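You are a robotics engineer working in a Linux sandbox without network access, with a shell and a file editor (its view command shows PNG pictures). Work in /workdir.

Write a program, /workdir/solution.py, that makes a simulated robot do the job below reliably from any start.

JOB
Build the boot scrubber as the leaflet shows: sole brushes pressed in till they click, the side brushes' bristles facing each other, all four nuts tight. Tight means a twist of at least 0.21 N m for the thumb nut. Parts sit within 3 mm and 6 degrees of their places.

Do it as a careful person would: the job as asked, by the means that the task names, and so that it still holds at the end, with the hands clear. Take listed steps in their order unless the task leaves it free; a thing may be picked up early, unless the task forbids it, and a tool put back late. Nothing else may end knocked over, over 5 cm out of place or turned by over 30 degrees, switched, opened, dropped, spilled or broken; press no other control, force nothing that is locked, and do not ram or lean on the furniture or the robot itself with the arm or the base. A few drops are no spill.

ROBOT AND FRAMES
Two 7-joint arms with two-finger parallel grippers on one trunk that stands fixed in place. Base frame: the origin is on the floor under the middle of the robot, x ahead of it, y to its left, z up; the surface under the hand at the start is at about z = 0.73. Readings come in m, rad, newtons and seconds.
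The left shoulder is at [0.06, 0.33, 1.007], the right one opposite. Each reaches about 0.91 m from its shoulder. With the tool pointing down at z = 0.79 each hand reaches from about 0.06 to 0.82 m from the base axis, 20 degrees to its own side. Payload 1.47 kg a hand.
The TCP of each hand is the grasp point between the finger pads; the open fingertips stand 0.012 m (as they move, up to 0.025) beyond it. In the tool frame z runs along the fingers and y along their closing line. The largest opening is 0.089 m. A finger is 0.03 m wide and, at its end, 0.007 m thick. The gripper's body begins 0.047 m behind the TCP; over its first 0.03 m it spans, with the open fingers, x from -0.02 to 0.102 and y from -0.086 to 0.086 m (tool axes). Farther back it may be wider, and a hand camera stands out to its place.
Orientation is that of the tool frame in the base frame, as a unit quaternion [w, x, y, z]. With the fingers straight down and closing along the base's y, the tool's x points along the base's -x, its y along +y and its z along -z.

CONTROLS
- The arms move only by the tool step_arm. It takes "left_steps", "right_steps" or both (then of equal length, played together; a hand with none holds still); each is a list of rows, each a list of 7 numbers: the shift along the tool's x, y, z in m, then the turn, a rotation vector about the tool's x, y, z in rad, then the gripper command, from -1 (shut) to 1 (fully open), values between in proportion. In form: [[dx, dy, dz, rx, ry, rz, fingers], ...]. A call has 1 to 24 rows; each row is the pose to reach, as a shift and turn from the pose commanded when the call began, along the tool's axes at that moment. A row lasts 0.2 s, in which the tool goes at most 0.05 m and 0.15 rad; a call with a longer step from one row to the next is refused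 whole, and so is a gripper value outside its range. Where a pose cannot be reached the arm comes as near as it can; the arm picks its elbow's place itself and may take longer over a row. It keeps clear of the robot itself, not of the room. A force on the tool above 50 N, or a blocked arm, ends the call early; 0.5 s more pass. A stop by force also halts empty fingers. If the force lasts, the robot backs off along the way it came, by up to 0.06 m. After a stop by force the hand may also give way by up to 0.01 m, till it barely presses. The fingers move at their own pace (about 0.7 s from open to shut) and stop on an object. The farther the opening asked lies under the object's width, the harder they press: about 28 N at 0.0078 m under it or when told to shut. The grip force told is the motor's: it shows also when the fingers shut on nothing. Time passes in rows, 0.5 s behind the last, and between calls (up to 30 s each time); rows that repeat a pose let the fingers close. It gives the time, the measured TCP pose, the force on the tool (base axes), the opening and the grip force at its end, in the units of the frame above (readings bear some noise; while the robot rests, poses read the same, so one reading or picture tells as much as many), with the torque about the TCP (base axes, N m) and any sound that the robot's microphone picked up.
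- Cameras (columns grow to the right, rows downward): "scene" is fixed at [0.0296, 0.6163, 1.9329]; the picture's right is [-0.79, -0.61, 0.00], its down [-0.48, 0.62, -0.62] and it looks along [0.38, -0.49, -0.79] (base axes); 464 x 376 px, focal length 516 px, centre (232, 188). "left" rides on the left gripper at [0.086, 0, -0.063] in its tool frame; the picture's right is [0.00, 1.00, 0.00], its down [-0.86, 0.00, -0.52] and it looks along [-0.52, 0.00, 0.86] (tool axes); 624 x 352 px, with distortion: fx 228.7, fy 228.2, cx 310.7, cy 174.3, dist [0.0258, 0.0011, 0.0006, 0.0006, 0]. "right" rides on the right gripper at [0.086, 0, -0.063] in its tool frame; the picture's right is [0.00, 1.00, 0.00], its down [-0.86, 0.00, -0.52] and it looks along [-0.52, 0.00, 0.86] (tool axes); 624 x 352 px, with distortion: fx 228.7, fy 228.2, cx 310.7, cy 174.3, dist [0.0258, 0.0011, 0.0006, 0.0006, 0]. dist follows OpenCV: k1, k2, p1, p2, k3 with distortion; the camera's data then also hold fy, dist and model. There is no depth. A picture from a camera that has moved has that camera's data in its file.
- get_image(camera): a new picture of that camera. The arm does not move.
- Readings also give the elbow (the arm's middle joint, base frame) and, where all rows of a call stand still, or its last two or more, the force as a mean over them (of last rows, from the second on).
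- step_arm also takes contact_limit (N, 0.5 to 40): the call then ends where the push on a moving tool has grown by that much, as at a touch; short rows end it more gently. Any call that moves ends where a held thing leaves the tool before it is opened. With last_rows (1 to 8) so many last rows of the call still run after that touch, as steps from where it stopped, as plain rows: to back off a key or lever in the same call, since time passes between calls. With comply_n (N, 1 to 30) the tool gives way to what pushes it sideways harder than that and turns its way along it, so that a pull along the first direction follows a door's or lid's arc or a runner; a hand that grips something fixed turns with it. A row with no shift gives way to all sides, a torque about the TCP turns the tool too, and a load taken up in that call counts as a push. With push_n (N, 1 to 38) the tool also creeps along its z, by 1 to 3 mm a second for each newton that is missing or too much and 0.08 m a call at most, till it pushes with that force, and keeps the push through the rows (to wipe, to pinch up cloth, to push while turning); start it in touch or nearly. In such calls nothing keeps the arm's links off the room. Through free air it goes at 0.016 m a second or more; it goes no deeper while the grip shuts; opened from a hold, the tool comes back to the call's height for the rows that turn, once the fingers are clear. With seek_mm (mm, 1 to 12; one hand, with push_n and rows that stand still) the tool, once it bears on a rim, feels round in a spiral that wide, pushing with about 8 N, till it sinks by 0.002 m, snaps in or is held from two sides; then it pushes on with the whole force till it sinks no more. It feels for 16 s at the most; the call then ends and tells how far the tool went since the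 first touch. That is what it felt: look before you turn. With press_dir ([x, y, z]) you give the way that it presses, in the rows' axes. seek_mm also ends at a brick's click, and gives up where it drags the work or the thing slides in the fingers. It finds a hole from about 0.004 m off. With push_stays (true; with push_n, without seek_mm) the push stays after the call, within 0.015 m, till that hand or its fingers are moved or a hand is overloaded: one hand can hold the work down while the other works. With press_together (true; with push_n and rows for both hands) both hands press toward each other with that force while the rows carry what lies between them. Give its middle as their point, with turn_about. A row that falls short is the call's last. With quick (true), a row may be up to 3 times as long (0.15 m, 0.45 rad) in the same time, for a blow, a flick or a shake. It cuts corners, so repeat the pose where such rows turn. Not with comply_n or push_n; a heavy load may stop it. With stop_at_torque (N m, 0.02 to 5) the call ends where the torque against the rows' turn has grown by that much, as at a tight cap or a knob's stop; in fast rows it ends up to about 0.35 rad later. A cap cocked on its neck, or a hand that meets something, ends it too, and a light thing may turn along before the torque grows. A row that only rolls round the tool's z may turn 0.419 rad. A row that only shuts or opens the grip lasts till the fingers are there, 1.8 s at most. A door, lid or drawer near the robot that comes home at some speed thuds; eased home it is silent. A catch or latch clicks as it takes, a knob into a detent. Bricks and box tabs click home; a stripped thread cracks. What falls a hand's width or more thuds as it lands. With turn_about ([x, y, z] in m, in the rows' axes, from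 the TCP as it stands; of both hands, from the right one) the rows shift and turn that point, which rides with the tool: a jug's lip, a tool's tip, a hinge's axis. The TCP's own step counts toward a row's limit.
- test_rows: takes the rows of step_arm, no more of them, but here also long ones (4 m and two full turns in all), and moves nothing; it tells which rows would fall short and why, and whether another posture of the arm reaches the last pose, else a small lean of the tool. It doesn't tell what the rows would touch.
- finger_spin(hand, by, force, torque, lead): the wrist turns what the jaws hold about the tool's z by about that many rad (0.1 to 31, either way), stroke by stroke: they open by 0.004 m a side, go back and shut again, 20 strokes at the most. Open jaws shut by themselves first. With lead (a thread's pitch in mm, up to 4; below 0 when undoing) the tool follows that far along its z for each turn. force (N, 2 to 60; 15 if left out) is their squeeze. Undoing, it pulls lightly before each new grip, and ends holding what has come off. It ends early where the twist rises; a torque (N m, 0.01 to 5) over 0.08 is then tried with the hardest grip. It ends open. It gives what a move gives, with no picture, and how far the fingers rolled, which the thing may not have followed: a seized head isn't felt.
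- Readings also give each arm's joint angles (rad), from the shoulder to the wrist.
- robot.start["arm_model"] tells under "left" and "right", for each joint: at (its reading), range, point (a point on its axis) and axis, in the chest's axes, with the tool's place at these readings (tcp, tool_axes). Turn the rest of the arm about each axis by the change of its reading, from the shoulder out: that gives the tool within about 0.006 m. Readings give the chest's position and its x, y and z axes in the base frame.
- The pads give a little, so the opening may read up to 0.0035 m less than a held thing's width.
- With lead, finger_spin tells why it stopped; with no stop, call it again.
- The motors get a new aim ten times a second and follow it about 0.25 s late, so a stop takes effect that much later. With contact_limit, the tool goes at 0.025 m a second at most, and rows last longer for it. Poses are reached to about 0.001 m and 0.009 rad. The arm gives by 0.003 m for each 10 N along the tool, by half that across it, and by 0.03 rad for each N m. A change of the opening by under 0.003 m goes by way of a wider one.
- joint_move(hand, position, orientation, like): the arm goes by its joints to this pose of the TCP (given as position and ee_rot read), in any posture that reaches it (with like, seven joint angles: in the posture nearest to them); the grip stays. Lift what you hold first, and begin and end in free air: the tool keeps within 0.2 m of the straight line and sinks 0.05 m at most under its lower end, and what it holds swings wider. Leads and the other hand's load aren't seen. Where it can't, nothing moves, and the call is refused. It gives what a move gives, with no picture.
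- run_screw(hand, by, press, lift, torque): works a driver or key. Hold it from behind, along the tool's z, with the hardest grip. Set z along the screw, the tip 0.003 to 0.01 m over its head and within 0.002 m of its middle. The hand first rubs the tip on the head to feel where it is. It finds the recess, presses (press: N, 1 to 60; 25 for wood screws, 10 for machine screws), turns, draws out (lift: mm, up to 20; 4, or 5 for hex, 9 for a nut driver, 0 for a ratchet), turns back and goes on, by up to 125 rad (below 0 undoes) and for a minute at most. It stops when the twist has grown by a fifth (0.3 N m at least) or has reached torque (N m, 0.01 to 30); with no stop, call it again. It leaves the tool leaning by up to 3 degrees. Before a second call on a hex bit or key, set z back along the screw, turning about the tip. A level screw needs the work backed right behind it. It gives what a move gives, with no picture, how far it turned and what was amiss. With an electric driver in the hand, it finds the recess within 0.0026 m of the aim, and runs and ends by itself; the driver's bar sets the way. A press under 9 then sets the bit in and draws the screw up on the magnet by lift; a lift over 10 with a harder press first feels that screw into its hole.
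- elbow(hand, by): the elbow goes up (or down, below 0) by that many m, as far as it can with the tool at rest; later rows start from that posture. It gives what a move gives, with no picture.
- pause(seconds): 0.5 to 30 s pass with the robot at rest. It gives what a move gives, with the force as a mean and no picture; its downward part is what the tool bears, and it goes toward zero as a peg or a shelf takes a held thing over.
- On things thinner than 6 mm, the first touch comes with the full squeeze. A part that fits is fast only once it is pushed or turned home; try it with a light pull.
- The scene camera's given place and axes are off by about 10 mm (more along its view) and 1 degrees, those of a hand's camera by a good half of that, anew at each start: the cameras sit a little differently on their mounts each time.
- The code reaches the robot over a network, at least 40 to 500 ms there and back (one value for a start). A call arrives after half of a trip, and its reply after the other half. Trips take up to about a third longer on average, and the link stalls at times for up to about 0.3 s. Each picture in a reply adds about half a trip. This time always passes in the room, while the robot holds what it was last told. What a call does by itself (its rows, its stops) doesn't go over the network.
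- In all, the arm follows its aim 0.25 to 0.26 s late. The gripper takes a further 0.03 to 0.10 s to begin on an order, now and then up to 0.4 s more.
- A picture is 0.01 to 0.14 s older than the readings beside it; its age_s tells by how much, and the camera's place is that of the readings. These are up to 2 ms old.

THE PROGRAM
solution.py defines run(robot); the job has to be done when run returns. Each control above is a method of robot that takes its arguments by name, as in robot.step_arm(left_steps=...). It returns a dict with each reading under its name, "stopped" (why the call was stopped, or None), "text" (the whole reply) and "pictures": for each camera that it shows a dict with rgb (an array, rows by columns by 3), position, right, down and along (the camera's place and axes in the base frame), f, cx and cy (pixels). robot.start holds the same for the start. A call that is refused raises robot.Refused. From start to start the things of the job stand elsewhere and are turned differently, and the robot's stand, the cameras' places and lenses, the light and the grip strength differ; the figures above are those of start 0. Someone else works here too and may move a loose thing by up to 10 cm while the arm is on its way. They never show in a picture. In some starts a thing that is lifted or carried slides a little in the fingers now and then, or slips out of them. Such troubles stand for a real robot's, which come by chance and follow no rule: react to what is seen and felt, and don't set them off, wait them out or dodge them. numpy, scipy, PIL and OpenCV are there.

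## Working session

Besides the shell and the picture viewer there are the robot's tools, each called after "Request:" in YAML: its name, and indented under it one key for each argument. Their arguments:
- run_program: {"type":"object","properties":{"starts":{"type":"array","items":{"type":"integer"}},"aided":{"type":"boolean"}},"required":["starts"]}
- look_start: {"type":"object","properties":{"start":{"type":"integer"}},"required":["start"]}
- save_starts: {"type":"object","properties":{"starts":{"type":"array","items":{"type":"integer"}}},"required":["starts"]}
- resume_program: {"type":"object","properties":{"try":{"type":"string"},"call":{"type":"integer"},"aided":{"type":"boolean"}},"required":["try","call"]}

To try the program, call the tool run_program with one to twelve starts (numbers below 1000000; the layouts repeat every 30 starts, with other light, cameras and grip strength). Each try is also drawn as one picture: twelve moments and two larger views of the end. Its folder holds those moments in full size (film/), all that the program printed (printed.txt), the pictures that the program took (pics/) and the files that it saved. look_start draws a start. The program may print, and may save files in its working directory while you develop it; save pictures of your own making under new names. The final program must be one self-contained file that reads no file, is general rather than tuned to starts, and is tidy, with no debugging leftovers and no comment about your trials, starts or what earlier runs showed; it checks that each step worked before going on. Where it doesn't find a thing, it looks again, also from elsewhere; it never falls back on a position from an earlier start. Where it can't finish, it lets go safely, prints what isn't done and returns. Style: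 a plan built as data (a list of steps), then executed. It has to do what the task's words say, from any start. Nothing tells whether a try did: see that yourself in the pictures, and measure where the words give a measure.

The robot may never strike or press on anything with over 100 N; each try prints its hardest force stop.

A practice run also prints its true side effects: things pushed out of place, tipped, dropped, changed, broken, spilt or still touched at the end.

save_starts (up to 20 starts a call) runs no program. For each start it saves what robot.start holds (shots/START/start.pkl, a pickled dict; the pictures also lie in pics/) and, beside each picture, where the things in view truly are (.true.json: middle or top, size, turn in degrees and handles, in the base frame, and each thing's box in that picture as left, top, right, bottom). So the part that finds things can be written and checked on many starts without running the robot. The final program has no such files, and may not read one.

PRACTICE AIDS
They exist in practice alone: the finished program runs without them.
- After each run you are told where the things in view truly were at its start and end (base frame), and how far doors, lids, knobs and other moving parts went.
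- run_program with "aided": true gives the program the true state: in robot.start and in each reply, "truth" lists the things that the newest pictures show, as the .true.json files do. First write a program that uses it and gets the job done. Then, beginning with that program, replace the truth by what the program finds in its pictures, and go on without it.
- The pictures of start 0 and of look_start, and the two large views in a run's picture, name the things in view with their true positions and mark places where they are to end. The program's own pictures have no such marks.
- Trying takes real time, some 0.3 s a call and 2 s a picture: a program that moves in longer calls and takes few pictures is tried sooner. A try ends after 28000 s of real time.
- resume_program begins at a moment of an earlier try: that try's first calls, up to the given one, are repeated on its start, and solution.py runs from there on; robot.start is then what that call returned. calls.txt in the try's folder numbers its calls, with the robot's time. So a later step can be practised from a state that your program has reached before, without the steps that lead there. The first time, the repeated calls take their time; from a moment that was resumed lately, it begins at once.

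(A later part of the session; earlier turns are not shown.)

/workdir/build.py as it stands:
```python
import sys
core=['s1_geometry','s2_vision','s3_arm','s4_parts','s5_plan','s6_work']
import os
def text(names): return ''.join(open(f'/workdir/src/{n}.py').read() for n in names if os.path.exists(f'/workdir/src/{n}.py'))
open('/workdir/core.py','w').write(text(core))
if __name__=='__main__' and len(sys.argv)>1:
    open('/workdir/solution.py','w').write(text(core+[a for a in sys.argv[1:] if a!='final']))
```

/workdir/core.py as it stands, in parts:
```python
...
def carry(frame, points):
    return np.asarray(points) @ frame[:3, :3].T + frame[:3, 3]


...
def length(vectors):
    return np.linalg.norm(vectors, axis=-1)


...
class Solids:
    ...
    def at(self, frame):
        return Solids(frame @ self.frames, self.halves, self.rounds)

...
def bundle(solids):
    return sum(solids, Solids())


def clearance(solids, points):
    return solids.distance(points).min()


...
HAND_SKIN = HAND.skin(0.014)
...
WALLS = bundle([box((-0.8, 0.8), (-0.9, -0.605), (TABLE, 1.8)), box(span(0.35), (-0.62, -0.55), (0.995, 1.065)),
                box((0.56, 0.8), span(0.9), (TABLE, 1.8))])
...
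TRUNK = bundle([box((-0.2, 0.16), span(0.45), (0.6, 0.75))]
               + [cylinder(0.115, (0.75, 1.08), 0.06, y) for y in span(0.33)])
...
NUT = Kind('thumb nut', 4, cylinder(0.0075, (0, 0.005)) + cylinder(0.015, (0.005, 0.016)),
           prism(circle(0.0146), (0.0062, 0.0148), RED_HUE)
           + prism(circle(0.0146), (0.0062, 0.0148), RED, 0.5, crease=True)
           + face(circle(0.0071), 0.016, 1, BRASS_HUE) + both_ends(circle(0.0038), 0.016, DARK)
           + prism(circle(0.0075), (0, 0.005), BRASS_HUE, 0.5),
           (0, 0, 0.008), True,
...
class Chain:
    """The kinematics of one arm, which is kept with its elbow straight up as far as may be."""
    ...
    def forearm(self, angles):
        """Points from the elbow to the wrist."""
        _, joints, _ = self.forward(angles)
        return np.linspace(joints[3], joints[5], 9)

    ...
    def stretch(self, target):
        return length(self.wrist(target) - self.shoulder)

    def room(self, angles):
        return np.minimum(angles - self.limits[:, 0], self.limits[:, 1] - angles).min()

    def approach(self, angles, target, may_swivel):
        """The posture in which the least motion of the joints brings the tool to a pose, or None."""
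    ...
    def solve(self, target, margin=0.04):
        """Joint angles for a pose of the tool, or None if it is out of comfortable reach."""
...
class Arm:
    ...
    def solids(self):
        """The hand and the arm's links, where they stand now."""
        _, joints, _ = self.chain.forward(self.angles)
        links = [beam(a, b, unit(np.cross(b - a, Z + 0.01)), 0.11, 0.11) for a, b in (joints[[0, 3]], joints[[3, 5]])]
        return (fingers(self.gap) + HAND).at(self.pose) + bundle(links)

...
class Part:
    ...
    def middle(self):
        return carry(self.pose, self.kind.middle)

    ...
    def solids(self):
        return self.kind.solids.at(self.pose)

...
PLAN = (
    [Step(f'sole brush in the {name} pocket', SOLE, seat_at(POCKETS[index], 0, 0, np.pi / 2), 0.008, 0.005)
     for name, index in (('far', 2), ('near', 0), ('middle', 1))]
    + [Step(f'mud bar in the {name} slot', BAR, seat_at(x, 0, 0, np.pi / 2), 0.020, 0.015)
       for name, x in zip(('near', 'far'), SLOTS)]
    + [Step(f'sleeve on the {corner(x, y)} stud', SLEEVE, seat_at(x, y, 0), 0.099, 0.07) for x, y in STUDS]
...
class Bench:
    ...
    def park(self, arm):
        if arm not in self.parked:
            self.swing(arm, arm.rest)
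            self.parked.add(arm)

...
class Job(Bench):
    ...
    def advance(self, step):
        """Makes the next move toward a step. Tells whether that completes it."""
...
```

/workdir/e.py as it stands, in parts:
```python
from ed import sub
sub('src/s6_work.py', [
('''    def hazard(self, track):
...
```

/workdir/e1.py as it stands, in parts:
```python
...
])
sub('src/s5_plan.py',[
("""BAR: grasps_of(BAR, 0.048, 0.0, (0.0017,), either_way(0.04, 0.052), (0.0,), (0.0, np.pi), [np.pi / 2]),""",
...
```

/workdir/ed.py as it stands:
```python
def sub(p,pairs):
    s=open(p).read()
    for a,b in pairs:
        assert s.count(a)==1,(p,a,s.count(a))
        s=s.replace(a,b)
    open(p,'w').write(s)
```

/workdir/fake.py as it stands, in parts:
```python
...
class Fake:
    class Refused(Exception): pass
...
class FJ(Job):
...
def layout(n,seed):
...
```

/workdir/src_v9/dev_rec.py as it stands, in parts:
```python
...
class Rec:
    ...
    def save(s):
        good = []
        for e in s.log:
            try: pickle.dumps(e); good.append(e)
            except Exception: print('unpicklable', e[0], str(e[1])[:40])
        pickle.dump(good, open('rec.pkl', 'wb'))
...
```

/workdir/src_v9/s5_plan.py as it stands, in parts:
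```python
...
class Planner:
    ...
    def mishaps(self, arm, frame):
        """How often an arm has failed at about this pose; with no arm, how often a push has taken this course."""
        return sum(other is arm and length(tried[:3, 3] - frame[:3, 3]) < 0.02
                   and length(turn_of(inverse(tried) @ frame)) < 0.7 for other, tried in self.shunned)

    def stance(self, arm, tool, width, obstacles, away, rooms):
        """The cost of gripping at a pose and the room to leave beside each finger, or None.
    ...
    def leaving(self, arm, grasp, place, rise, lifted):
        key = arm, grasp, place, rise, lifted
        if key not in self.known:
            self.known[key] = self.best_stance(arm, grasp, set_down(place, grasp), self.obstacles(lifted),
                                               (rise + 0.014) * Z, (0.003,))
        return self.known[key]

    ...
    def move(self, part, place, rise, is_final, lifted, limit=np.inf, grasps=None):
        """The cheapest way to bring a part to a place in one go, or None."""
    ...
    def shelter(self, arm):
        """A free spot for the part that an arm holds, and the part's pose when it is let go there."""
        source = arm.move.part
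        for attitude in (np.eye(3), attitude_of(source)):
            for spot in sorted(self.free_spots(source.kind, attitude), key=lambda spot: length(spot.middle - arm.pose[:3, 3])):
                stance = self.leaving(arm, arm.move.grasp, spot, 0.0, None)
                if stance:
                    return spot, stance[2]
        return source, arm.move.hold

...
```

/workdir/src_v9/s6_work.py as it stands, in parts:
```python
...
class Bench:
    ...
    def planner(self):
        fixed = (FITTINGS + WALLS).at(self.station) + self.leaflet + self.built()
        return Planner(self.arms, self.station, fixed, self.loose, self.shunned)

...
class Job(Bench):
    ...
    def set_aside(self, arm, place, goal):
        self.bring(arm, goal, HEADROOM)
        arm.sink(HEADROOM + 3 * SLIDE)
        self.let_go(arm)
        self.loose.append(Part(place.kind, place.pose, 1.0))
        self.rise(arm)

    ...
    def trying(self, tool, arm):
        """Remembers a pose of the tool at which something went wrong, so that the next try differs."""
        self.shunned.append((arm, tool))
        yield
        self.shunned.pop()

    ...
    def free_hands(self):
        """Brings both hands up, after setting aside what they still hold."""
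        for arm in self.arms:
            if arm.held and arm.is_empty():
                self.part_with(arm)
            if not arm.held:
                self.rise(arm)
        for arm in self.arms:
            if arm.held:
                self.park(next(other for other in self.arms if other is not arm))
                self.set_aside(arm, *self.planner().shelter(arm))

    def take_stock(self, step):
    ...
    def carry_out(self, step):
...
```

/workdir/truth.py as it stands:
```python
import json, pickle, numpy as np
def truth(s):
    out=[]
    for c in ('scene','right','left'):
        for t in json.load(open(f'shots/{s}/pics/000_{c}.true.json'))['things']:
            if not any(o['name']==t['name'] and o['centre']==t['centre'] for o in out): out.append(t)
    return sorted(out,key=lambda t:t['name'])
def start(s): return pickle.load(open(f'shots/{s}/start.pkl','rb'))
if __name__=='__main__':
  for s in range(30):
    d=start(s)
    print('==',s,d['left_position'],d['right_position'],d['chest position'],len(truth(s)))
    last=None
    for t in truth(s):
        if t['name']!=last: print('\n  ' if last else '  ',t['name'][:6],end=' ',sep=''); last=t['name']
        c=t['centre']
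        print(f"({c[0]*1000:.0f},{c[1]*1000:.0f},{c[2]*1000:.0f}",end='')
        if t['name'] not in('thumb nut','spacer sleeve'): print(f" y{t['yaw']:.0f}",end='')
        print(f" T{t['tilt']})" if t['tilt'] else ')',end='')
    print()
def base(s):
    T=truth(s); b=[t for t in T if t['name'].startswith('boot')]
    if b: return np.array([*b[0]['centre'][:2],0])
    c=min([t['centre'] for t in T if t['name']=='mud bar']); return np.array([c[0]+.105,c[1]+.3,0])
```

```bash
cd /workdir && export OMP_NUM_THREADS=1 OPENBLAS_NUM_THREADS=1 && cat > t_high.py <<'E'
from fake import *
import collections
np.set_printoptions(suppress=True,linewidth=200,precision=2)
class G(FJ):
    def can_follow(self, arm, frames):
        chain, angles = arm.chain, arm.angles
        obstacles = WALLS.at(self.station) + bundle(other.solids() for other in self.arms if other is not arm)
        for i,frame in enumerate(frames):
            b=angles; angles = chain.approach(angles, frame, may_swivel=True)
            why=('ik' if angles is None else 'room%d'%np.minimum(angles-chain.limits[:,0],chain.limits[:,1]-angles).argmin() if chain.room(angles) < 0.1 else 'swivel' if abs(angles[Chain.SWIVEL]) > 1.3
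                    else 'stretch' if not 0.13 < chain.stretch(frame) < 0.642 else 'fore' if clearance(obstacles, chain.forearm(angles)) < 0.08
                    else 'hand' if clearance(obstacles + TRUNK, carry(frame, HAND_SKIN)) < 0.004 else '')
            if why: self.why[why,round(3*i/len(frames))]+=1; return False
        return True
    def ferry(s,arm,goal):
        s.why=collections.Counter(); print('from',arm.aim[:3,3],arm.aim[:3,2],arm.angles,'to',goal[:3,3],goal[:3,2],arm.chain.solve(goal)); FJ.ferry(s,arm,goal); print(dict(s.why))
n,x,y=int(sys.argv[1]),float(sys.argv[2]),float(sys.argv[3])
r=Fake(n); j=G(r); r.job=j; j.out=[]; j.tracks=[]; r.width=0; r.doing='tour'
j.station,j.loose,j.leaflet=layout(n,0)
j.loose=[min((p for p in j.loose if p.kind is NUT),key=lambda p:length(p.middle[:2]-[x,y]))]; j.done=PLAN[:-1]
for a in j.arms: j.park(a)
for _ in range(3):
    if j.advance(PLAN[-1]): break
print(j.out,r.notes)
E
(timeout 120 python fake.py 17 > f1.txt 2>&1 &); timeout 100 python t_high.py 10 0.271 -0.365; sleep 25; cat f1.txt
```

```text
from [ 0.27 -0.36  0.77] [-0.   -0.72 -0.7 ] [ 1.25  0.85  0.08  1.54  1.71  0.15 -1.94] to [ 0.28 -0.07  0.78] [ 0.62 -0.36 -0.7 ] [ 1.17  0.21  0.    2.5  -2.06  0.51  2.6 ]
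{('fore', 0): 60, ('fore', 1): 24, ('hand', 1): 5, ('room4', 2): 26, ('ik', 1): 4, ('ik', 2): 1}
from [ 0.29 -0.07  0.77] [ 0.  0. -1.] [ 1.06  0.32 -0.    2.26 -0.    0.55 -1.56] to [ 0.4  -0.05  0.89] [ 0.  0. -1.] [ 0.84  0.21  0.    2.01 -0.    0.92 -1.26]
{}
['thL2.6>', 'HIGH', 'thL0.0'] []
17/0 soL0.6 soL0.7 soL0.2 muR0.2 muR0.2 slL0.6 slL0.5 slR0.6 slL0.5 siR0.2 siR0.2 thR0.2 thR0.8 thL1.9>thR0.0 thL2.5>thL0.0  sw55 el14 29s
```

```bash
cd /workdir && export OMP_NUM_THREADS=1 OPENBLAS_NUM_THREADS=1 && cp -r src src_v10 && python - <<'E'
from ed import sub
sub('src/s5_plan.py',[("""                stance = self.leaving(arm, arm.move.grasp, spot, 0.0, None)
                if stance:
""","""                stance = self.leaving(arm, arm.move.grasp, spot, 0.0, None)
                if stance and not self.mishaps(arm, stance[2] @ arm.move.grasp.tool):
""")])
sub('src/s6_work.py',[("""                self.set_aside(arm, *self.planner().shelter(arm))
""","""                place, goal = self.planner().shelter(arm)
                with self.trying(goal @ arm.move.grasp.tool, arm):
                    self.set_aside(arm, place, goal)
""")])
E
python build.py && cat > t_high2.py <<'E'
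from fake import *
np.set_printoptions(suppress=True,linewidth=200,precision=2)
class R(Fake):
    def joint_move(s,hand,position,orientation,like):
        arm=s.job.arms[hand=='right']
        if arm.held and (sys.argv[4]=='all' or abs(like[4]-arm.angles[4])>1.2): raise s.Refused('no way')
        return Fake.joint_move(s,hand,position,orientation,like)
class G(FJ):
    def ferry(s,arm,goal):
        print('from',arm.aim[:3,3],arm.aim[:3,2],arm.angles,'to',goal[:3,3],goal[:3,2],arm.chain.solve(goal),flush=True); FJ.ferry(s,arm,goal)
    def take_stock(s,step): s.free_hands(); return False
n,x,y=int(sys.argv[1]),float(sys.argv[2]),float(sys.argv[3])
r=R(n); j=G(r); r.job=j; j.out=[]; j.tracks=[]; r.width=0; r.doing='tour'
j.station,j.loose,j.leaflet=layout(n,0)
j.loose=[min((p for p in j.loose if p.kind is NUT),key=lambda p:length(p.middle[:2]-[x,y]))]; j.done=PLAN[:-1]
for a in j.arms: j.park(a)
j.carry_out(PLAN[-1])
print(j.out,r.notes)
E
(timeout 150 python t_high2.py 10 0.271 -0.365 all > f1.txt 2>&1 &); timeout 150 python t_high2.py 10 0.271 -0.365 flip; sleep 5; echo; cat f1.txt
```

```text
from [ 0.27 -0.36  0.77] [-0.   -0.72 -0.7 ] [ 1.25  0.85  0.08  1.54  1.71  0.15 -1.94] to [ 0.28 -0.07  0.78] [ 0.62 -0.36 -0.7 ] [ 1.17  0.21  0.    2.5  -2.06  0.51  2.6 ]
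Setback with the thumb nut tight on the near right stud: the left arm has no free way.
from [ 0.3  -0.26  0.97] [-0.   -0.72 -0.7 ] [ 1.18  0.22  0.    2.01  1.09  0.31 -1.35] to [ 0.29 -0.16  0.78] [-0.   -0.72 -0.7 ] [ 1.09  0.39  0.    2.23  2.12  0.4  -2.51]
from [ 0.29 -0.16  0.77] [ 0.  0. -1.] [ 1.14  0.53  0.    1.93 -0.    0.68 -0.96] to [ 0.4  -0.05  0.89] [ 0.  0. -1.] [ 0.84  0.21  0.    2.01 -0.    0.92 -1.26]
['thL2.6>', 'thL0.0'] []

from [ 0.27 -0.36  0.77] [-0.   -0.72 -0.7 ] [ 1.25  0.85  0.08  1.54  1.71  0.15 -1.94] to [ 0.28 -0.07  0.78] [ 0.62 -0.36 -0.7 ] [ 1.17  0.21  0.    2.5  -2.06  0.51  2.6 ]
Setback with the thumb nut tight on the near right stud: the left arm has no free way.
from [ 0.27 -0.36  0.91] [-0.   -0.72 -0.7 ] [ 1.39  0.56 -0.11  1.69  1.19  0.26 -1.33] to [ 0.29 -0.16  0.78] [-0.   -0.72 -0.7 ] [ 1.09  0.39  0.    2.23  2.12  0.4  -2.51]
from [ 0.29 -0.16  0.77] [ 0.  0. -1.] [ 1.14  0.53  0.    1.93 -0.    0.68 -0.96] to [ 0.4  -0.05  0.89] [ 0.  0. -1.] [ 0.84  0.21  0.    2.01 -0.    0.92 -1.26]
['thL2.6>', 'thL0.0'] []
```

```bash
cd /workdir && python build.py final && diff final_a.py solution.py; cp solution.py final_b.py; python -c "import solution"
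```

```text
1682c1682
<                 if stance:
---
>                 if stance and not self.mishaps(arm, stance[2] @ arm.move.grasp.tool):
2252c2252,2254
<                 self.set_aside(arm, *self.planner().shelter(arm))
---
>                 place, goal = self.planner().shelter(arm)
>                 with self.trying(goal @ arm.move.grasp.tool, arm):
>                     self.set_aside(arm, place, goal)
```

Request:
run_program:
  starts: [1090,1098,1101,1103,1105,1107,1109,1115,1118,1120,1127,1136]

```text
start 1090: the program ran to its end; ended at 1790 s after 495 calls; force stops 0; side effects: none; picture: runs/028_start1090/film.png
truly, at the start (base frame, m): spacer sleeve middle [0.283, 0.282, 0.764], turned -171.0 degrees; spacer sleeve middle [0.233, 0.492, 0.752], turned -29.0 degrees; spacer sleeve middle [0.468, 0.216, 0.764], turned 171.0 degrees; spacer sleeve middle [0.336, 0.247, 0.764], turned 170.0 degrees; side brush middle [0.498, -0.235, 0.762], turned 0.0 degrees; mud bar middle [0.36, -0.255, 0.766], turned -90.0 degrees; side brush middle [0.638, -0.27, 0.759], turned 94.0 degrees; mud bar middle [0.43, -0.255, 0.766], turned -90.0 degrees; sole brush middle [0.38, 0.325, 0.762], turned -90.0 degrees; sole brush middle [0.266, 0.152, 0.762], turned 61.0 degrees; sole brush middle [0.55, 0.325, 0.762], turned -90.0 degrees; thumb nut middle [0.299, -0.429, 0.738], turned 118.0 degrees; thumb nut middle [0.392, -0.11, 0.75], turned 89.0 degrees; thumb nut middle [0.344, -0.357, 0.75], turned 82.0 degrees; thumb nut middle [0.271, -0.365, 0.75], turned -53.0 degrees; boot scrubber base middle [0.465, 0.045, 0.796], turned -90.0 degrees
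truly, at the end (base frame, m): spacer sleeve middle [0.53, -0.047, 0.774], turned 9.0 degrees; spacer sleeve middle [0.4, -0.047, 0.774], turned 125.0 degrees; spacer sleeve middle [0.53, 0.137, 0.774], turned 112.0 degrees; side brush middle [0.465, 0.125, 0.817], turned -90.0 degrees; mud bar middle [0.585, 0.045, 0.776], turned -90.0 degrees; side brush middle [0.464, -0.035, 0.817], turned 90.0 degrees; mud bar middle [0.344, 0.045, 0.776], turned -90.0 degrees; sole brush middle [0.403, 0.045, 0.772], turned 90.0 degrees; sole brush middle [0.465, 0.045, 0.772], turned -90.0 degrees; sole brush middle [0.527, 0.045, 0.772], turned 90.0 degrees; thumb nut middle [0.4, 0.137, 0.845], turned -73.0 degrees; thumb nut middle [0.53, -0.047, 0.845], turned 108.0 degrees; thumb nut middle [0.53, 0.137, 0.845], turned -170.0 degrees; thumb nut middle [0.4, -0.047, 0.845], turned -47.0 degrees
Setback with the left side brush on its studs: the side brush is not where it was seen.
The boot scrubber is built.

start 1098: the program ran to its end; ended at 1721 s after 469 calls; force stops 0; side effects: none; picture: runs/028_start1098/film.png
truly, at the start (base frame, m): spacer sleeve middle [0.282, 0.22, 0.752], turned 106.0 degrees; spacer sleeve middle [0.405, 0.051, 0.764], turned -103.0 degrees; spacer sleeve middle [0.313, 0.067, 0.764], turned -161.0 degrees; spacer sleeve middle [0.51, 0.046, 0.764], turned 52.0 degrees; side brush middle [0.548, -0.385, 0.762], turned 0.0 degrees; mud bar middle [0.41, -0.405, 0.766], turned -90.0 degrees; side brush middle [0.634, -0.385, 0.762], turned 0.0 degrees; mud bar middle [0.48, -0.405, 0.766], turned -90.0 degrees; sole brush middle [0.43, 0.175, 0.762], turned -90.0 degrees; sole brush middle [0.515, 0.175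, 0.762], turned -90.0 degrees; sole brush middle [0.6, 0.175, 0.762], turned -90.0 degrees; thumb nut middle [0.337, -0.278, 0.75], turned -2.0 degrees; thumb nut middle [0.289, -0.381, 0.74], turned 9.0 degrees; thumb nut middle [0.386, -0.584, 0.738], turned -56.0 degrees; thumb nut middle [0.33, -0.204, 0.75], turned -44.0 degrees; boot scrubber base middle [0.515, -0.105, 0.796], turned -90.0 degrees
truly, at the end (base frame, m): spacer sleeve middle [0.45, -0.197, 0.774], turned -144.0 degrees; spacer sleeve middle [0.58, -0.197, 0.774], turned -7.0 degrees; spacer sleeve middle [0.58, -0.012, 0.774], turned 23.0 degrees; side brush middle [0.516, -0.025, 0.817], turned -90.0 degrees; mud bar middle [0.395, -0.104, 0.776], turned -90.0 degrees; side brush middle [0.514, -0.185, 0.817], turned 90.0 degrees; mud bar middle [0.634, -0.104, 0.776], turned -90.0 degrees; sole brush middle [0.515, -0.105, 0.772], turned 90.0 degrees; sole brush middle [0.577, -0.105, 0.772], turned 90.0 degrees; sole brush middle [0.453, -0.105, 0.772], turned 90.0 degrees; thumb nut middle [0.58, -0.013, 0.845], turned 171.0 degrees; thumb nut middle [0.45, -0.197, 0.845], turned -137.0 degrees; thumb nut middle [0.58, -0.197, 0.845], turned -67.0 degrees; thumb nut middle [0.45, -0.013, 0.845], turned -167.0 degrees
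The boot scrubber is built.

start 1101: the program ran to its end; ended at 1967 s after 609 calls; force stops 0; side effects: none; picture: runs/028_start1101/film.png
truly, at the start (base frame, m): spacer sleeve middle [0.276, -0.076, 0.764], turned 156.0 degrees; spacer sleeve middle [0.274, 0.019, 0.764], turned 69.0 degrees; spacer sleeve middle [0.378, 0.184, 0.764], turned -20.0 degrees; spacer sleeve middle [0.263, 0.073, 0.764], turned 148.0 degrees; side brush middle [0.518, -0.263, 0.762], turned -172.0 degrees; mud bar middle [0.36, -0.305, 0.766], turned -90.0 degrees; side brush middle [0.665, -0.336, 0.757], turned 121.0 degrees; mud bar middle [0.43, -0.305, 0.766], turned -90.0 degrees; sole brush middle [0.38, 0.275, 0.762], turned -90.0 degrees; sole brush middle [0.465, 0.275, 0.762], turned -90.0 degrees; sole brush middle [0.535, 0.202, 0.762], turned 97.0 degrees; thumb nut middle [0.322, -0.378, 0.75], turned 34.0 degrees; thumb nut middle [0.396, -0.284, 0.75], turned -75.0 degrees; thumb nut middle [0.251, -0.48, 0.738], turned 9.0 degrees; thumb nut middle [0.415, -0.175, 0.75], turned -155.0 degrees; boot scrubber base middle [0.465, -0.005, 0.796], turned -90.0 degrees
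truly, at the end (base frame, m): spacer sleeve middle [0.399, 0.087, 0.774], turned -158.0 degrees; spacer sleeve middle [0.4, -0.097, 0.774], turned 128.0 degrees; spacer sleeve middle [0.53, 0.087, 0.774], turned -81.0 degrees; spacer sleeve middle [0.53, -0.097, 0.774], turned -84.0 degrees; side brush middle [0.465, 0.075, 0.817], turned -90.0 degrees; mud bar middle [0.345, -0.005, 0.776], turned -90.0 degrees; side brush middle [0.465, -0.085, 0.817], turned 90.0 degrees; mud bar middle [0.585, -0.005, 0.776], turned -90.0 degrees; sole brush middle [0.465, -0.005, 0.772], turned -90.0 degrees; sole brush middle [0.403, -0.005, 0.772], turned 90.0 degrees; sole brush middle [0.527, -0.005, 0.772], turned -90.0 degrees; thumb nut middle [0.53, -0.097, 0.845], turned 28.0 degrees; thumb nut middle [0.4, 0.087, 0.845], turned 88.0 degrees; thumb nut middle [0.4, -0.097, 0.845], turned -59.0 degrees; thumb nut middle [0.53, 0.087, 0.845], turned -11.0 degrees
Setback with the sole brush in the middle pocket: the sole brush is not where it was seen.
Setback with the sole brush in the middle pocket: the sole brush has slid, or met something on its way.
Setback with the sole brush in the middle pocket: the sole brush has slid, or met something on its way.
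Setback with the sleeve on the near left stud: the part slipped from the left hand.
Setback with the thumb nut tight on the far right stud: the part slipped from the right hand.
The boot scrubber is built.

start 1103: the program ran to its end; ended at 1889 s after 562 calls; force stops 0; side effects: none; picture: runs/028_start1103/film.png
truly, at the start (base frame, m): spacer sleeve middle [0.457, 0.179, 0.764], turned -89.0 degrees; spacer sleeve middle [0.283, -0.089, 0.752], turned 17.0 degrees; spacer sleeve middle [0.353, 0.215, 0.764], turned 119.0 degrees; spacer sleeve middle [0.48, 0.142, 0.764], turned -69.0 degrees; side brush middle [0.535, -0.284, 0.762], turned -177.0 degrees; mud bar middle [0.41, -0.305, 0.766], turned -90.0 degrees; side brush middle [0.673, -0.32, 0.76], turned -41.0 degrees; mud bar middle [0.48, -0.305, 0.766], turned -90.0 degrees; sole brush middle [0.43, 0.275, 0.762], turned -90.0 degrees; sole brush middle [0.515, 0.275, 0.762], turned -90.0 degrees; sole brush middle [0.686, 0.244, 0.758], turned -4.0 degrees; thumb nut middle [0.289, 0.098, 0.741], turned -82.0 degrees; thumb nut middle [0.289, -0.387, 0.74], turned -24.0 degrees; thumb nut middle [0.377, -0.202, 0.75], turned -116.0 degrees; thumb nut middle [0.328, -0.275, 0.75], turned -115.0 degrees; boot scrubber base middle [0.515, -0.005, 0.796], turned -90.0 degrees
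truly, at the end (base frame, m): spacer sleeve middle [0.58, -0.097, 0.774], turned 98.0 degrees; spacer sleeve middle [0.45, -0.097, 0.774], turned 38.0 degrees; spacer sleeve middle [0.45, 0.087, 0.774], turned 152.0 degrees; spacer sleeve middle [0.58, 0.087, 0.774], turned -98.0 degrees; side brush middle [0.514, 0.075, 0.817], turned -90.0 degrees; mud bar middle [0.395, -0.004, 0.776], turned -90.0 degrees; side brush middle [0.515, -0.085, 0.817], turned 90.0 degrees; mud bar middle [0.635, -0.004, 0.776], turned -90.0 degrees; sole brush middle [0.453, -0.005, 0.772], turned 90.0 degrees; sole brush middle [0.577, -0.005, 0.772], turned 90.0 degrees; sole brush middle [0.515, -0.005, 0.772], turned -90.0 degrees; thumb nut middle [0.58, -0.097, 0.845], turned 6.0 degrees; thumb nut middle [0.45, -0.097, 0.845], turned -148.0 degrees; thumb nut middle [0.58, 0.087, 0.845], turned -1.0 degrees; thumb nut middle [0.45, 0.087, 0.845], turned 173.0 degrees
Setback with the thumb nut tight on the near left stud: the part slipped from the right hand.
The boot scrubber is built.

start 1105: the program ran to its end; ended at 1917 s after 559 calls; force stops 0; side effects: none; picture: runs/028_start1105/film.png
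truly, at the start (base frame, m): spacer sleeve middle [0.387, 0.444, 0.752], turned 40.0 degrees; spacer sleeve middle [0.551, 0.146, 0.764], turned -70.0 degrees; spacer sleeve middle [0.421, 0.238, 0.764], turned 22.0 degrees; spacer sleeve middle [0.387, 0.091, 0.752], turned -159.0 degrees; side brush middle [0.648, -0.285, 0.762], turned 0.0 degrees; mud bar middle [0.51, -0.305, 0.766], turned -90.0 degrees; side brush middle [0.787, -0.287, 0.759], turned -68.0 degrees; mud bar middle [0.58, -0.305, 0.766], turned -90.0 degrees; sole brush middle [0.53, 0.275, 0.762], turned -90.0 degrees; sole brush middle [0.615, 0.275, 0.762], turned -90.0 degrees; sole brush middle [0.7, 0.275, 0.762], turned -90.0 degrees; thumb nut middle [0.388, -0.244, 0.74], turned 126.0 degrees; thumb nut middle [0.605, -0.417, 0.75], turned -108.0 degrees; thumb nut middle [0.496, -0.195, 0.75], turned 38.0 degrees; thumb nut middle [0.415, -0.385, 0.75], turned 67.0 degrees; blue work board middle [0.58, -0.005, 0.743], turned -90.0 degrees
truly, at the end (base frame, m): spacer sleeve middle [0.679, 0.087, 0.774], turned -19.0 degrees; spacer sleeve middle [0.55, 0.087, 0.774], turned -71.0 degrees; spacer sleeve middle [0.549, -0.097, 0.774], turned 141.0 degrees; spacer sleeve middle [0.68, -0.097, 0.774], turned -8.0 degrees; side brush middle [0.615, -0.085, 0.817], turned 90.0 degrees; mud bar middle [0.494, -0.005, 0.776], turned -90.0 degrees; side brush middle [0.615, 0.075, 0.817], turned -90.0 degrees; mud bar middle [0.734, -0.005, 0.776], turned 90.0 degrees; sole brush middle [0.615, -0.005, 0.772], turned 90.0 degrees; sole brush middle [0.677, -0.005, 0.772], turned 90.0 degrees; sole brush middle [0.553, -0.005, 0.772], turned 90.0 degrees; thumb nut middle [0.68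, -0.097, 0.845], turned 149.0 degrees; thumb nut middle [0.55, -0.097, 0.845], turned 28.0 degrees; thumb nut middle [0.68, 0.087, 0.845], turned 144.0 degrees; thumb nut middle [0.55, 0.087, 0.845], turned -88.0 degrees
Setback with the thumb nut tight on the far right stud: the fingers met something on their way to the thumb nut.
The boot scrubber is built.

start 1107: the program ran to its end; ended at 2081 s after 652 calls; force stops 0; side effects: none; picture: runs/028_start1107/film.png
truly, at the start (base frame, m): spacer sleeve middle [0.301, 0.034, 0.764], turned 116.0 degrees; spacer sleeve middle [0.285, 0.142, 0.764], turned 33.0 degrees; spacer sleeve middle [0.486, 0.226, 0.764], turned 40.0 degrees; spacer sleeve middle [0.354, 0.219, 0.764], turned 80.0 degrees; side brush middle [0.498, -0.235, 0.762], turned 0.0 degrees; mud bar middle [0.36, -0.255, 0.766], turned -90.0 degrees; side brush middle [0.675, -0.262, 0.756], turned -45.0 degrees; mud bar middle [0.43, -0.255, 0.766], turned -90.0 degrees; sole brush middle [0.38, 0.325, 0.762], turned -90.0 degrees; sole brush middle [0.465, 0.325, 0.762], turned -90.0 degrees; sole brush middle [0.55, 0.325, 0.762], turned -90.0 degrees; thumb nut middle [0.386, -0.125, 0.75], turned -2.0 degrees; thumb nut middle [0.234, -0.145, 0.744], turned 92.0 degrees; thumb nut middle [0.267, -0.281, 0.75], turned 43.0 degrees; thumb nut middle [0.358, -0.411, 0.738], turned 55.0 degrees; boot scrubber base middle [0.465, 0.045, 0.796], turned -90.0 degrees
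truly, at the end (base frame, m): spacer sleeve middle [0.4, -0.047, 0.774], turned 163.0 degrees; spacer sleeve middle [0.53, -0.047, 0.774], turned 141.0 degrees; spacer sleeve middle [0.53, 0.137, 0.774], turned -24.0 degrees; spacer sleeve middle [0.4, 0.138, 0.774], turned 96.0 degrees; side brush middle [0.464, 0.126, 0.817], turned -90.0 degrees; mud bar middle [0.344, 0.046, 0.776], turned -90.0 degrees; side brush middle [0.465, -0.035, 0.817], turned 90.0 degrees; mud bar middle [0.585, 0.046, 0.776], turned -90.0 degrees; sole brush middle [0.465, 0.046, 0.772], turned 90.0 degrees; sole brush middle [0.403, 0.046, 0.772], turned 90.0 degrees; sole brush middle [0.527, 0.045, 0.772], turned 90.0 degrees; thumb nut middle [0.53, 0.137, 0.845], turned 121.0 degrees; thumb nut middle [0.399, -0.046, 0.845], turned -59.0 degrees; thumb nut middle [0.4, 0.138, 0.845], turned -134.0 degrees; thumb nut middle [0.529, -0.047, 0.845], turned 104.0 degrees
Setback with the sleeve on the far left stud: the part slipped from the left hand.
Setback with the thumb nut tight on the far right stud: the part slipped from the left hand.
The boot scrubber is built.

start 1109: the program ran to its end; ended at 2387 s after 1086 calls; force stops 0; side effects: none; picture: runs/028_start1109/film.png
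truly, at the start (base frame, m): spacer sleeve middle [0.287, 0.096, 0.752], turned 111.0 degrees; spacer sleeve middle [0.517, 0.186, 0.764], turned 175.0 degrees; spacer sleeve middle [0.282, 0.404, 0.752], turned -174.0 degrees; spacer sleeve middle [0.427, 0.162, 0.764], turned -62.0 degrees; side brush middle [0.548, -0.285, 0.762], turned 0.0 degrees; mud bar middle [0.41, -0.305, 0.766], turned -90.0 degrees; side brush middle [0.63, -0.312, 0.762], turned -6.0 degrees; mud bar middle [0.48, -0.305, 0.766], turned -90.0 degrees; sole brush middle [0.43, 0.275, 0.762], turned -90.0 degrees; sole brush middle [0.515, 0.275, 0.762], turned -90.0 degrees; sole brush middle [0.6, 0.275, 0.762], turned -90.0 degrees; thumb nut middle [0.403, -0.195, 0.75], turned -98.0 degrees; thumb nut middle [0.326, -0.13, 0.75], turned 117.0 degrees; thumb nut middle [0.28, -0.417, 0.738], turned 114.0 degrees; thumb nut middle [0.285, -0.253, 0.744], turned 61.0 degrees; boot scrubber base middle [0.515, -0.005, 0.796], turned -90.0 degrees
truly, at the end (base frame, m): side brush middle [0.548, -0.285, 0.762], turned 0.0 degrees; mud bar middle [0.395, -0.004, 0.776], turned -90.0 degrees; side brush middle [0.63, -0.312, 0.762], turned -6.0 degrees; sole brush middle [0.453, -0.005, 0.772], turned 90.0 degrees; thumb nut middle [0.403, -0.195, 0.75], turned -98.0 degrees; thumb nut middle [0.28, -0.417, 0.738], turned 114.0 degrees; thumb nut middle [0.285, -0.253, 0.744], turned 61.0 degrees
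Setback with the sole brush in the middle pocket: the sole brush is not where it was seen.
Setback with the sleeve on the far left stud: the part slipped from the left hand.
Setback with the sleeve on the far right stud: the part slipped from the right hand.
Setback with the sleeve on the near right stud: no loose sleeve is in sight.
Setback with the sleeve on the near right stud: no loose sleeve is in sight.
Setback with the sleeve on the near right stud: no loose sleeve is in sight.
Setback with the sleeve on the near right stud: no loose sleeve is in sight.
Setback with the sleeve on the near right stud: no loose sleeve is in sight.
Setback with the sleeve on the near right stud: no loose sleeve is in sight.
Setback with the sleeve on the near right stud: no loose sleeve is in sight.
Setback with the sleeve on the near right stud: no loose sleeve is in sight.
Setback with the sleeve on the near right stud: no loose sleeve is in sight.
Setback with the sleeve on the near right stud: no loose sleeve is in sight.
Setback with the sleeve on the near right stud: no loose sleeve is in sight.
Setback with the sleeve on the near right stud: no loose sleeve is in sight.
Stopped: the sleeve on the near right stud failed again and again.
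Not done: sleeve on the near right stud; left side brush on its studs; right side brush on its studs; thumb nut tight on the far left stud; thumb nut tight on the near left stud; thumb nut tight on the far right stud; thumb nut tight on the near right stud.

start 1115: the program ran to its end; ended at 1756 s after 478 calls; force stops 0; side effects: none; picture: runs/028_start1115/film.png
truly, at the start (base frame, m): spacer sleeve middle [0.571, 0.096, 0.764], turned 93.0 degrees; spacer sleeve middle [0.231, 0.019, 0.752], turned 162.0 degrees; spacer sleeve middle [0.275, -0.005, 0.764], turned 180.0 degrees; spacer sleeve middle [0.275, 0.032, 0.764], turned -1.0 degrees; side brush middle [0.5, -0.396, 0.762], turned -170.0 degrees; mud bar middle [0.36, -0.405, 0.766], turned -90.0 degrees; side brush middle [0.677, -0.376, 0.757], turned -97.0 degrees; mud bar middle [0.43, -0.405, 0.766], turned -90.0 degrees; sole brush middle [0.38, 0.175, 0.762], turned -90.0 degrees; sole brush middle [0.465, 0.175, 0.762], turned -90.0 degrees; sole brush middle [0.395, 0.064, 0.762], turned 176.0 degrees; thumb nut middle [0.237, -0.178, 0.74], turned 74.0 degrees; thumb nut middle [0.357, -0.259, 0.75], turned -114.0 degrees; thumb nut middle [0.304, -0.375, 0.75], turned -176.0 degrees; thumb nut middle [0.292, -0.237, 0.75], turned -128.0 degrees; boot scrubber base middle [0.465, -0.105, 0.796], turned -90.0 degrees
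truly, at the end (base frame, m): spacer sleeve middle [0.399, -0.197, 0.774], turned -89.0 degrees; spacer sleeve middle [0.53, -0.197, 0.774], turned -46.0 degrees; spacer sleeve middle [0.53, -0.013, 0.774], turned 150.0 degrees; spacer sleeve middle [0.4, -0.013, 0.774], turned -38.0 degrees; side brush middle [0.465, -0.025, 0.817], turned -90.0 degrees; mud bar middle [0.345, -0.105, 0.776], turned -90.0 degrees; side brush middle [0.464, -0.185, 0.817], turned 90.0 degrees; mud bar middle [0.584, -0.105, 0.776], turned -90.0 degrees; sole brush middle [0.403, -0.105, 0.772], turned 90.0 degrees; sole brush middle [0.527, -0.105, 0.772], turned 90.0 degrees; sole brush middle [0.465, -0.105, 0.772], turned -90.0 degrees; thumb nut middle [0.4, -0.197, 0.845], turned 30.0 degrees; thumb nut middle [0.53, -0.013, 0.845], turned 28.0 degrees; thumb nut middle [0.53, -0.197, 0.845], turned -155.0 degrees; thumb nut middle [0.4, -0.013, 0.845], turned 75.0 degrees
The boot scrubber is built.

start 1118: the program ran to its end; ended at 2032 s after 508 calls; force stops 0; side effects: none; picture: runs/028_start1118/film.png
truly, at the start (base frame, m): spacer sleeve middle [0.352, -0.176, 0.764], turned -44.0 degrees; spacer sleeve middle [0.406, 0.059, 0.764], turned -55.0 degrees; spacer sleeve middle [0.379, 0.017, 0.764], turned 81.0 degrees; spacer sleeve middle [0.333, 0.165, 0.752], turned -63.0 degrees; side brush middle [0.598, -0.435, 0.762], turned 0.0 degrees; mud bar middle [0.46, -0.455, 0.766], turned -90.0 degrees; side brush middle [0.736, -0.468, 0.759], turned -51.0 degrees; mud bar middle [0.53, -0.455, 0.766], turned -90.0 degrees; sole brush middle [0.48, 0.125, 0.762], turned -90.0 degrees; sole brush middle [0.565, 0.125, 0.762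], turned -90.0 degrees; sole brush middle [0.564, 0.023, 0.762], turned 169.0 degrees; thumb nut middle [0.387, -0.102, 0.75], turned 86.0 degrees; thumb nut middle [0.334, -0.525, 0.744], turned -98.0 degrees; thumb nut middle [0.471, -0.347, 0.75], turned 80.0 degrees; thumb nut middle [0.416, -0.559, 0.75], turned -128.0 degrees; boot scrubber base middle [0.565, -0.155, 0.796], turned -90.0 degrees
truly, at the end (base frame, m): spacer sleeve middle [0.5, -0.247, 0.774], turned 16.0 degrees; spacer sleeve middle [0.5, -0.063, 0.774], turned -54.0 degrees; spacer sleeve middle [0.63, -0.063, 0.774], turned -9.0 degrees; side brush middle [0.565, -0.075, 0.817], turned -90.0 degrees; mud bar middle [0.445, -0.155, 0.776], turned -90.0 degrees; side brush middle [0.565, -0.235, 0.817], turned 90.0 degrees; mud bar middle [0.685, -0.155, 0.776], turned -90.0 degrees; sole brush middle [0.627, -0.155, 0.772], turned 90.0 degrees; sole brush middle [0.503, -0.155, 0.772], turned 90.0 degrees; sole brush middle [0.565, -0.155, 0.772], turned -90.0 degrees; thumb nut middle [0.5, -0.063, 0.845], turned 15.0 degrees; thumb nut middle [0.5, -0.247, 0.845], turned 29.0 degrees; thumb nut middle [0.63, -0.063, 0.845], turned -136.0 degrees; thumb nut middle [0.63, -0.247, 0.845], turned -149.0 degrees
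Setback with the sole brush in the far pocket: the sole brush is not where it was seen.
The boot scrubber is built.

start 1120: the program ran to its end; ended at 2175 s after 642 calls; force stops 0; side effects: none; picture: runs/028_start1120/film.png
truly, at the start (base frame, m): spacer sleeve middle [0.283, 0.282, 0.764], turned -171.0 degrees; spacer sleeve middle [0.233, 0.492, 0.752], turned -29.0 degrees; spacer sleeve middle [0.468, 0.216, 0.764], turned 171.0 degrees; spacer sleeve middle [0.336, 0.247, 0.764], turned 170.0 degrees; side brush middle [0.498, -0.235, 0.762], turned 0.0 degrees; mud bar middle [0.36, -0.255, 0.766], turned -90.0 degrees; side brush middle [0.638, -0.27, 0.759], turned 94.0 degrees; mud bar middle [0.43, -0.255, 0.766], turned -90.0 degrees; sole brush middle [0.38, 0.325, 0.762], turned -90.0 degrees; sole brush middle [0.266, 0.152, 0.762], turned 61.0 degrees; sole brush middle [0.55, 0.325, 0.762], turned -90.0 degrees; thumb nut middle [0.299, -0.429, 0.738], turned 118.0 degrees; thumb nut middle [0.392, -0.11, 0.75], turned 89.0 degrees; thumb nut middle [0.344, -0.357, 0.75], turned 82.0 degrees; thumb nut middle [0.271, -0.365, 0.75], turned -53.0 degrees; boot scrubber base middle [0.465, 0.045, 0.796], turned -90.0 degrees
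truly, at the end (base frame, m): spacer sleeve middle [0.53, -0.047, 0.774], turned 8.0 degrees; spacer sleeve middle [0.399, -0.047, 0.774], turned 127.0 degrees; spacer sleeve middle [0.399, 0.137, 0.774], turned -159.0 degrees; side brush middle [0.465, -0.035, 0.817], turned 90.0 degrees; mud bar middle [0.345, 0.046, 0.776], turned -90.0 degrees; side brush middle [0.466, 0.125, 0.817], turned -90.0 degrees; mud bar middle [0.585, 0.046, 0.776], turned -90.0 degrees; sole brush middle [0.527, 0.045, 0.772], turned -90.0 degrees; sole brush middle [0.465, 0.045, 0.772], turned -90.0 degrees; sole brush middle [0.403, 0.045, 0.772], turned 90.0 degrees; thumb nut middle [0.53, 0.137, 0.845], turned 170.0 degrees; thumb nut middle [0.4, 0.137, 0.845], turned -69.0 degrees; thumb nut middle [0.4, -0.047, 0.845], turned -166.0 degrees; thumb nut middle [0.53, -0.047, 0.845], turned 23.0 degrees
Setback with the sole brush in the far pocket: the sole brush has slid, or met something on its way.
Setback with the thumb nut tight on the far left stud: the part slipped from the right hand.
The boot scrubber is built.

start 1127: the program ran to its end; ended at 2072 s after 637 calls; force stops 0; side effects: none; picture: runs/028_start1127/film.png
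truly, at the start (base frame, m): spacer sleeve middle [0.287, 0.16, 0.752], turned -43.0 degrees; spacer sleeve middle [0.352, 0.114, 0.764], turned -10.0 degrees; spacer sleeve middle [0.386, 0.233, 0.764], turned -80.0 degrees; spacer sleeve middle [0.468, 0.168, 0.764], turned 43.0 degrees; side brush middle [0.539, -0.328, 0.762], turned -8.0 degrees; mud bar middle [0.41, -0.305, 0.766], turned -90.0 degrees; side brush middle [0.699, -0.3, 0.758], turned 66.0 degrees; mud bar middle [0.48, -0.305, 0.766], turned -90.0 degrees; sole brush middle [0.43, 0.275, 0.762], turned -90.0 degrees; sole brush middle [0.581, 0.233, 0.762], turned -2.0 degrees; sole brush middle [0.568, 0.168, 0.762], turned 7.0 degrees; thumb nut middle [0.406, -0.413, 0.75], turned 171.0 degrees; thumb nut middle [0.289, -0.252, 0.741], turned 168.0 degrees; thumb nut middle [0.291, -0.181, 0.744], turned -86.0 degrees; thumb nut middle [0.409, -0.473, 0.738], turned 99.0 degrees; boot scrubber base middle [0.515, -0.005, 0.796], turned -90.0 degrees
truly, at the end (base frame, m): spacer sleeve middle [0.45, -0.097, 0.774], turned 81.0 degrees; spacer sleeve middle [0.58, -0.097, 0.774], turned -164.0 degrees; spacer sleeve middle [0.45, 0.087, 0.774], turned -30.0 degrees; spacer sleeve middle [0.579, 0.087, 0.774], turned 2.0 degrees; side brush middle [0.515, 0.075, 0.817], turned -90.0 degrees; mud bar middle [0.395, -0.004, 0.776], turned -90.0 degrees; side brush middle [0.515, -0.085, 0.817], turned 90.0 degrees; mud bar middle [0.635, -0.004, 0.776], turned -90.0 degrees; sole brush middle [0.577, -0.005, 0.772], turned 90.0 degrees; sole brush middle [0.515, -0.005, 0.772], turned -90.0 degrees; sole brush middle [0.453, -0.005, 0.772], turned -90.0 degrees; thumb nut middle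 [0.45, 0.087, 0.845], turned -31.0 degrees; thumb nut middle [0.58, -0.097, 0.845], turned 44.0 degrees; thumb nut middle [0.45, -0.097, 0.845], turned -119.0 degrees; thumb nut middle [0.58, 0.087, 0.845], turned -149.0 degrees
Setback with the sleeve on the near left stud: the part slipped from the left hand.
Setback with the sleeve on the far right stud: the part slipped from the right hand.
Setback with the thumb nut tight on the far right stud: the left arm has no free way.
The boot scrubber is built.

start 1136: the program ran to its end; ended at 1943 s after 548 calls; force stops 0; side effects: none; picture: runs/028_start1136/film.png
truly, at the start (base frame, m): spacer sleeve middle [0.655, 0.111, 0.764], turned -149.0 degrees; spacer sleeve middle [0.332, -0.015, 0.764], turned -83.0 degrees; spacer sleeve middle [0.474, 0.126, 0.764], turned -78.0 degrees; spacer sleeve middle [0.285, 0.387, 0.752], turned -74.0 degrees; side brush middle [0.548, -0.335, 0.762], turned 0.0 degrees; mud bar middle [0.41, -0.355, 0.766], turned -90.0 degrees; side brush middle [0.634, -0.335, 0.762], turned 0.0 degrees; mud bar middle [0.48, -0.355, 0.766], turned -90.0 degrees; sole brush middle [0.567, 0.128, 0.762], turned -174.0 degrees; sole brush middle [0.515, 0.225, 0.762], turned -90.0 degrees; sole brush middle [0.6, 0.225, 0.762], turned -90.0 degrees; thumb nut middle [0.509, -0.207, 0.75], turned -67.0 degrees; thumb nut middle [0.315, -0.373, 0.75], turned -15.0 degrees; thumb nut middle [0.333, -0.514, 0.738], turned -17.0 degrees; thumb nut middle [0.376, -0.418, 0.75], turned -88.0 degrees; boot scrubber base middle [0.515, -0.055, 0.796], turned -90.0 degrees
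truly, at the end (base frame, m): side brush middle [0.515, -0.135, 0.817], turned 90.0 degrees; mud bar middle [0.395, -0.055, 0.776], turned -90.0 degrees; side brush middle [0.514, 0.025, 0.817], turned -90.0 degrees; mud bar middle [0.635, -0.054, 0.776], turned -90.0 degrees; sole brush middle [0.515, -0.055, 0.772], turned 90.0 degrees; sole brush middle [0.577, -0.055, 0.772], turned 90.0 degrees; sole brush middle [0.453, -0.055, 0.772], turned 90.0 degrees; thumb nut middle [0.58, 0.037, 0.845], turned 45.0 degrees; thumb nut middle [0.58, -0.147, 0.845], turned 10.0 degrees; thumb nut middle [0.45, -0.147, 0.845], turned 116.0 degrees; thumb nut middle [0.45, 0.037, 0.845], turned 174.0 degrees
Setback with the left side brush on its studs: the part slipped from the right hand.
Setback with the left side brush on its studs: the side brush has slid, or met something on its way.
Setback with the thumb nut tight on the near right stud: the part slipped from the right hand.
The boot scrubber is built.
```

```bash
cd /workdir && python - <<'E'
import glob
from PIL import Image, ImageDraw
fs=sorted(glob.glob('runs/028_start1109/pics/*_right.png')+glob.glob('runs/028_start1109/pics/*_left.png'),key=lambda f:int(f.split('/')[-1].split('_')[0]))
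print(len(fs),' '.join(f.split('/')[-1][:-4].replace('_left','L').replace('_right','R') for f in fs[:130]))
sel=fs[-14:]+[fs[-15]]
im=Image.new('RGB',(624*3,352*5))
for i,f in enumerate(sel):
    t=Image.open(f).convert('RGB'); ImageDraw.Draw(t).text((4,4),f.split('/')[-1],fill=(255,255,0)); im.paste(t,(624*(i%3),352*(i//3)))
im.save('v/a.png')
E
sed -n 296,373p src/s4_parts.py
```

```text
441 000R 000L 005L 007L 010L 012L 014L 017L 020L 022L 024L 028R 030R 033R 035R 037R 040R 043R 045R 047R 053L 070L 077L 082L 097L 105L 110L 114L 116L 119L 121L 123L 127R 129R 131R 133R 136R 140L 152L 159L 165R 175R 186R 188R 191R 193R 196R 206R 216R 218R 220R 222R 227L 236L 238L 241L 243L 245L 247L 249L 251L 253L 257R 259R 261R 263R 265R 269L 280L 289L 293L 301L 311L 315R 326L 328L 330L 332L 334L 336L 338L 340L 342L 347R 349R 351R 353R 355R 358L 361L 363L 365L 367L 369L 371L 373L 375L 378R 380R 383R 385R 387R 391L 404L 413L 416L 418L 420L 422L 424L 427R 429R 431R 433R 435R 437R 439R 442R 444R 447L 449L 451L 453L 455L 458R 460R 463R 465R 467R 469R
    if not part.kind.is_round and fits[0].score < 0.6:
        fits += [Part(part.kind, part.pose @ change).refit(views, loose, (0.005, 0.003, 0.002, 0.0015), others)
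                 for change in MISHAPS]
    return settled(max(fits, key=lambda each: each.score), views, station, others)


def overlap(first, second):
    points = np.r_[carry(second.pose, second.kind.skin), second.solids.frames[:, :3, 3]]
    return clearance(first.solids, points) < -0.003 or length(first.middle - second.middle) < 0.012


def plausibility(part, views, station, others, loose):
    """A real part cuts into nothing, rests on something and shows in several pictures."""
    points, core = carry(part.pose, part.kind.skin), carry(part.pose, [part.kind.middle + 0.007 * X])  # beside any bore
    if np.mean(others.distance(points) < -0.001) > (0.3 if part.score > 0.72 else 0.09) or clearance(others, core) < 0:
        return 0.0
    floors = FLOORS.at(station)
    supports = floors + FITTINGS.at(station) + others + bundle(other.solids for other in loose)
    doubts = [clearance(floors, points) < -0.0035, clearance(supports, points) > 0.005,
              len(best_views(views, part.middle, 3)) < 3]
    return 0.8 ** sum(doubts)


def find_parts(kind, count, views, station, others, earlier):
    """Up to `count` parts of a kind that are not among the `others`, the best seen first.

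    `earlier` lists parts of all kinds where they were last known to be.
    """
    found, clues = [], [part.middle for part in earlier if part.kind is kind]

    def taken():
        return others + bundle(part.solids for part in found if part.score > 0.6)

    def candidates():
        for perch, sign in itertools.product(PERCHES if earlier else PERCHES[:2], SIGNS):
            for spot in spots_of(sign, views, station, perch, clues) if sign.kind is kind else ():
                if clearance(taken(), carry(spot, [0.8 * sign.height * Z])) > 0:
                    yield identify(sign, spot, views, station, others)
        for clue in clues[::-1] if kind in COATS else ():
            for guess in leaning_parts(kind, clue, views, station, taken()):
                yield shaken(guess, views, others)

    def weigh(part):
        part.score *= likelihood(part.middle, clues) * plausibility(part, views, station, others, earlier)
        rivals = [other for other in found if overlap(other, part)]
        if part.score > max([0.4] + [rival.score for rival in rivals]):
            found[:] = [other for other in found if other not in rivals] + [part]

    for candidate in candidates() if count else ():
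        weigh(candidate)
        if sum(part.score > 0.6 for part in found) >= count:
            break
    for former in earlier:
        if count and former.kind is kind:
            weigh(confirmed(former, views, station, others))
    return sorted(found, key=lambda part: -part.score)[:count]


def leaflet_frame(x, y, yaw):
    return pose([x, y, TABLE], turn(yaw * Z) @ turn(LEAFLET_LEAN * Y))


def find_leaflet(views, station):
    """The leaflet that stands behind the base, from the white margins of its foot and sides."""
    def margins(out):
        half = LEAFLET_WIDTH / 2
        return ([[0, y, -out] for y in np.linspace(-half, half, 14)[1:-1]]
                + [[0, y, z] for y in span(half + out) for z in np.linspace(0.02, 0.2, 8)])

    frames = np.array([station @ leaflet_frame(*place) for place in itertools.product(
        np.arange(0.162, 0.25, 0.008), np.arange(-0.08, 0.081, 0.008), np.arange(-0.24, 0.25, 0.03))])
    points = np.array(margins(-0.006) + margins(0.006)) @ frames[:, :3, :3].swapaxes(1, 2) + frames[:, None, :3, 3]
    score = 0
    for view in views:
        pixels, seen = view.project(points)
        inside, outside = np.split(ramp(view.colours(pixels).min(-1), 90, 150), 2, axis=1)
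        score = score + ((inside - outside) * np.logical_and(*np.split(seen, 2, axis=1))).sum(1)
    return LEAFLET.at(frames[score.argmax()])
```

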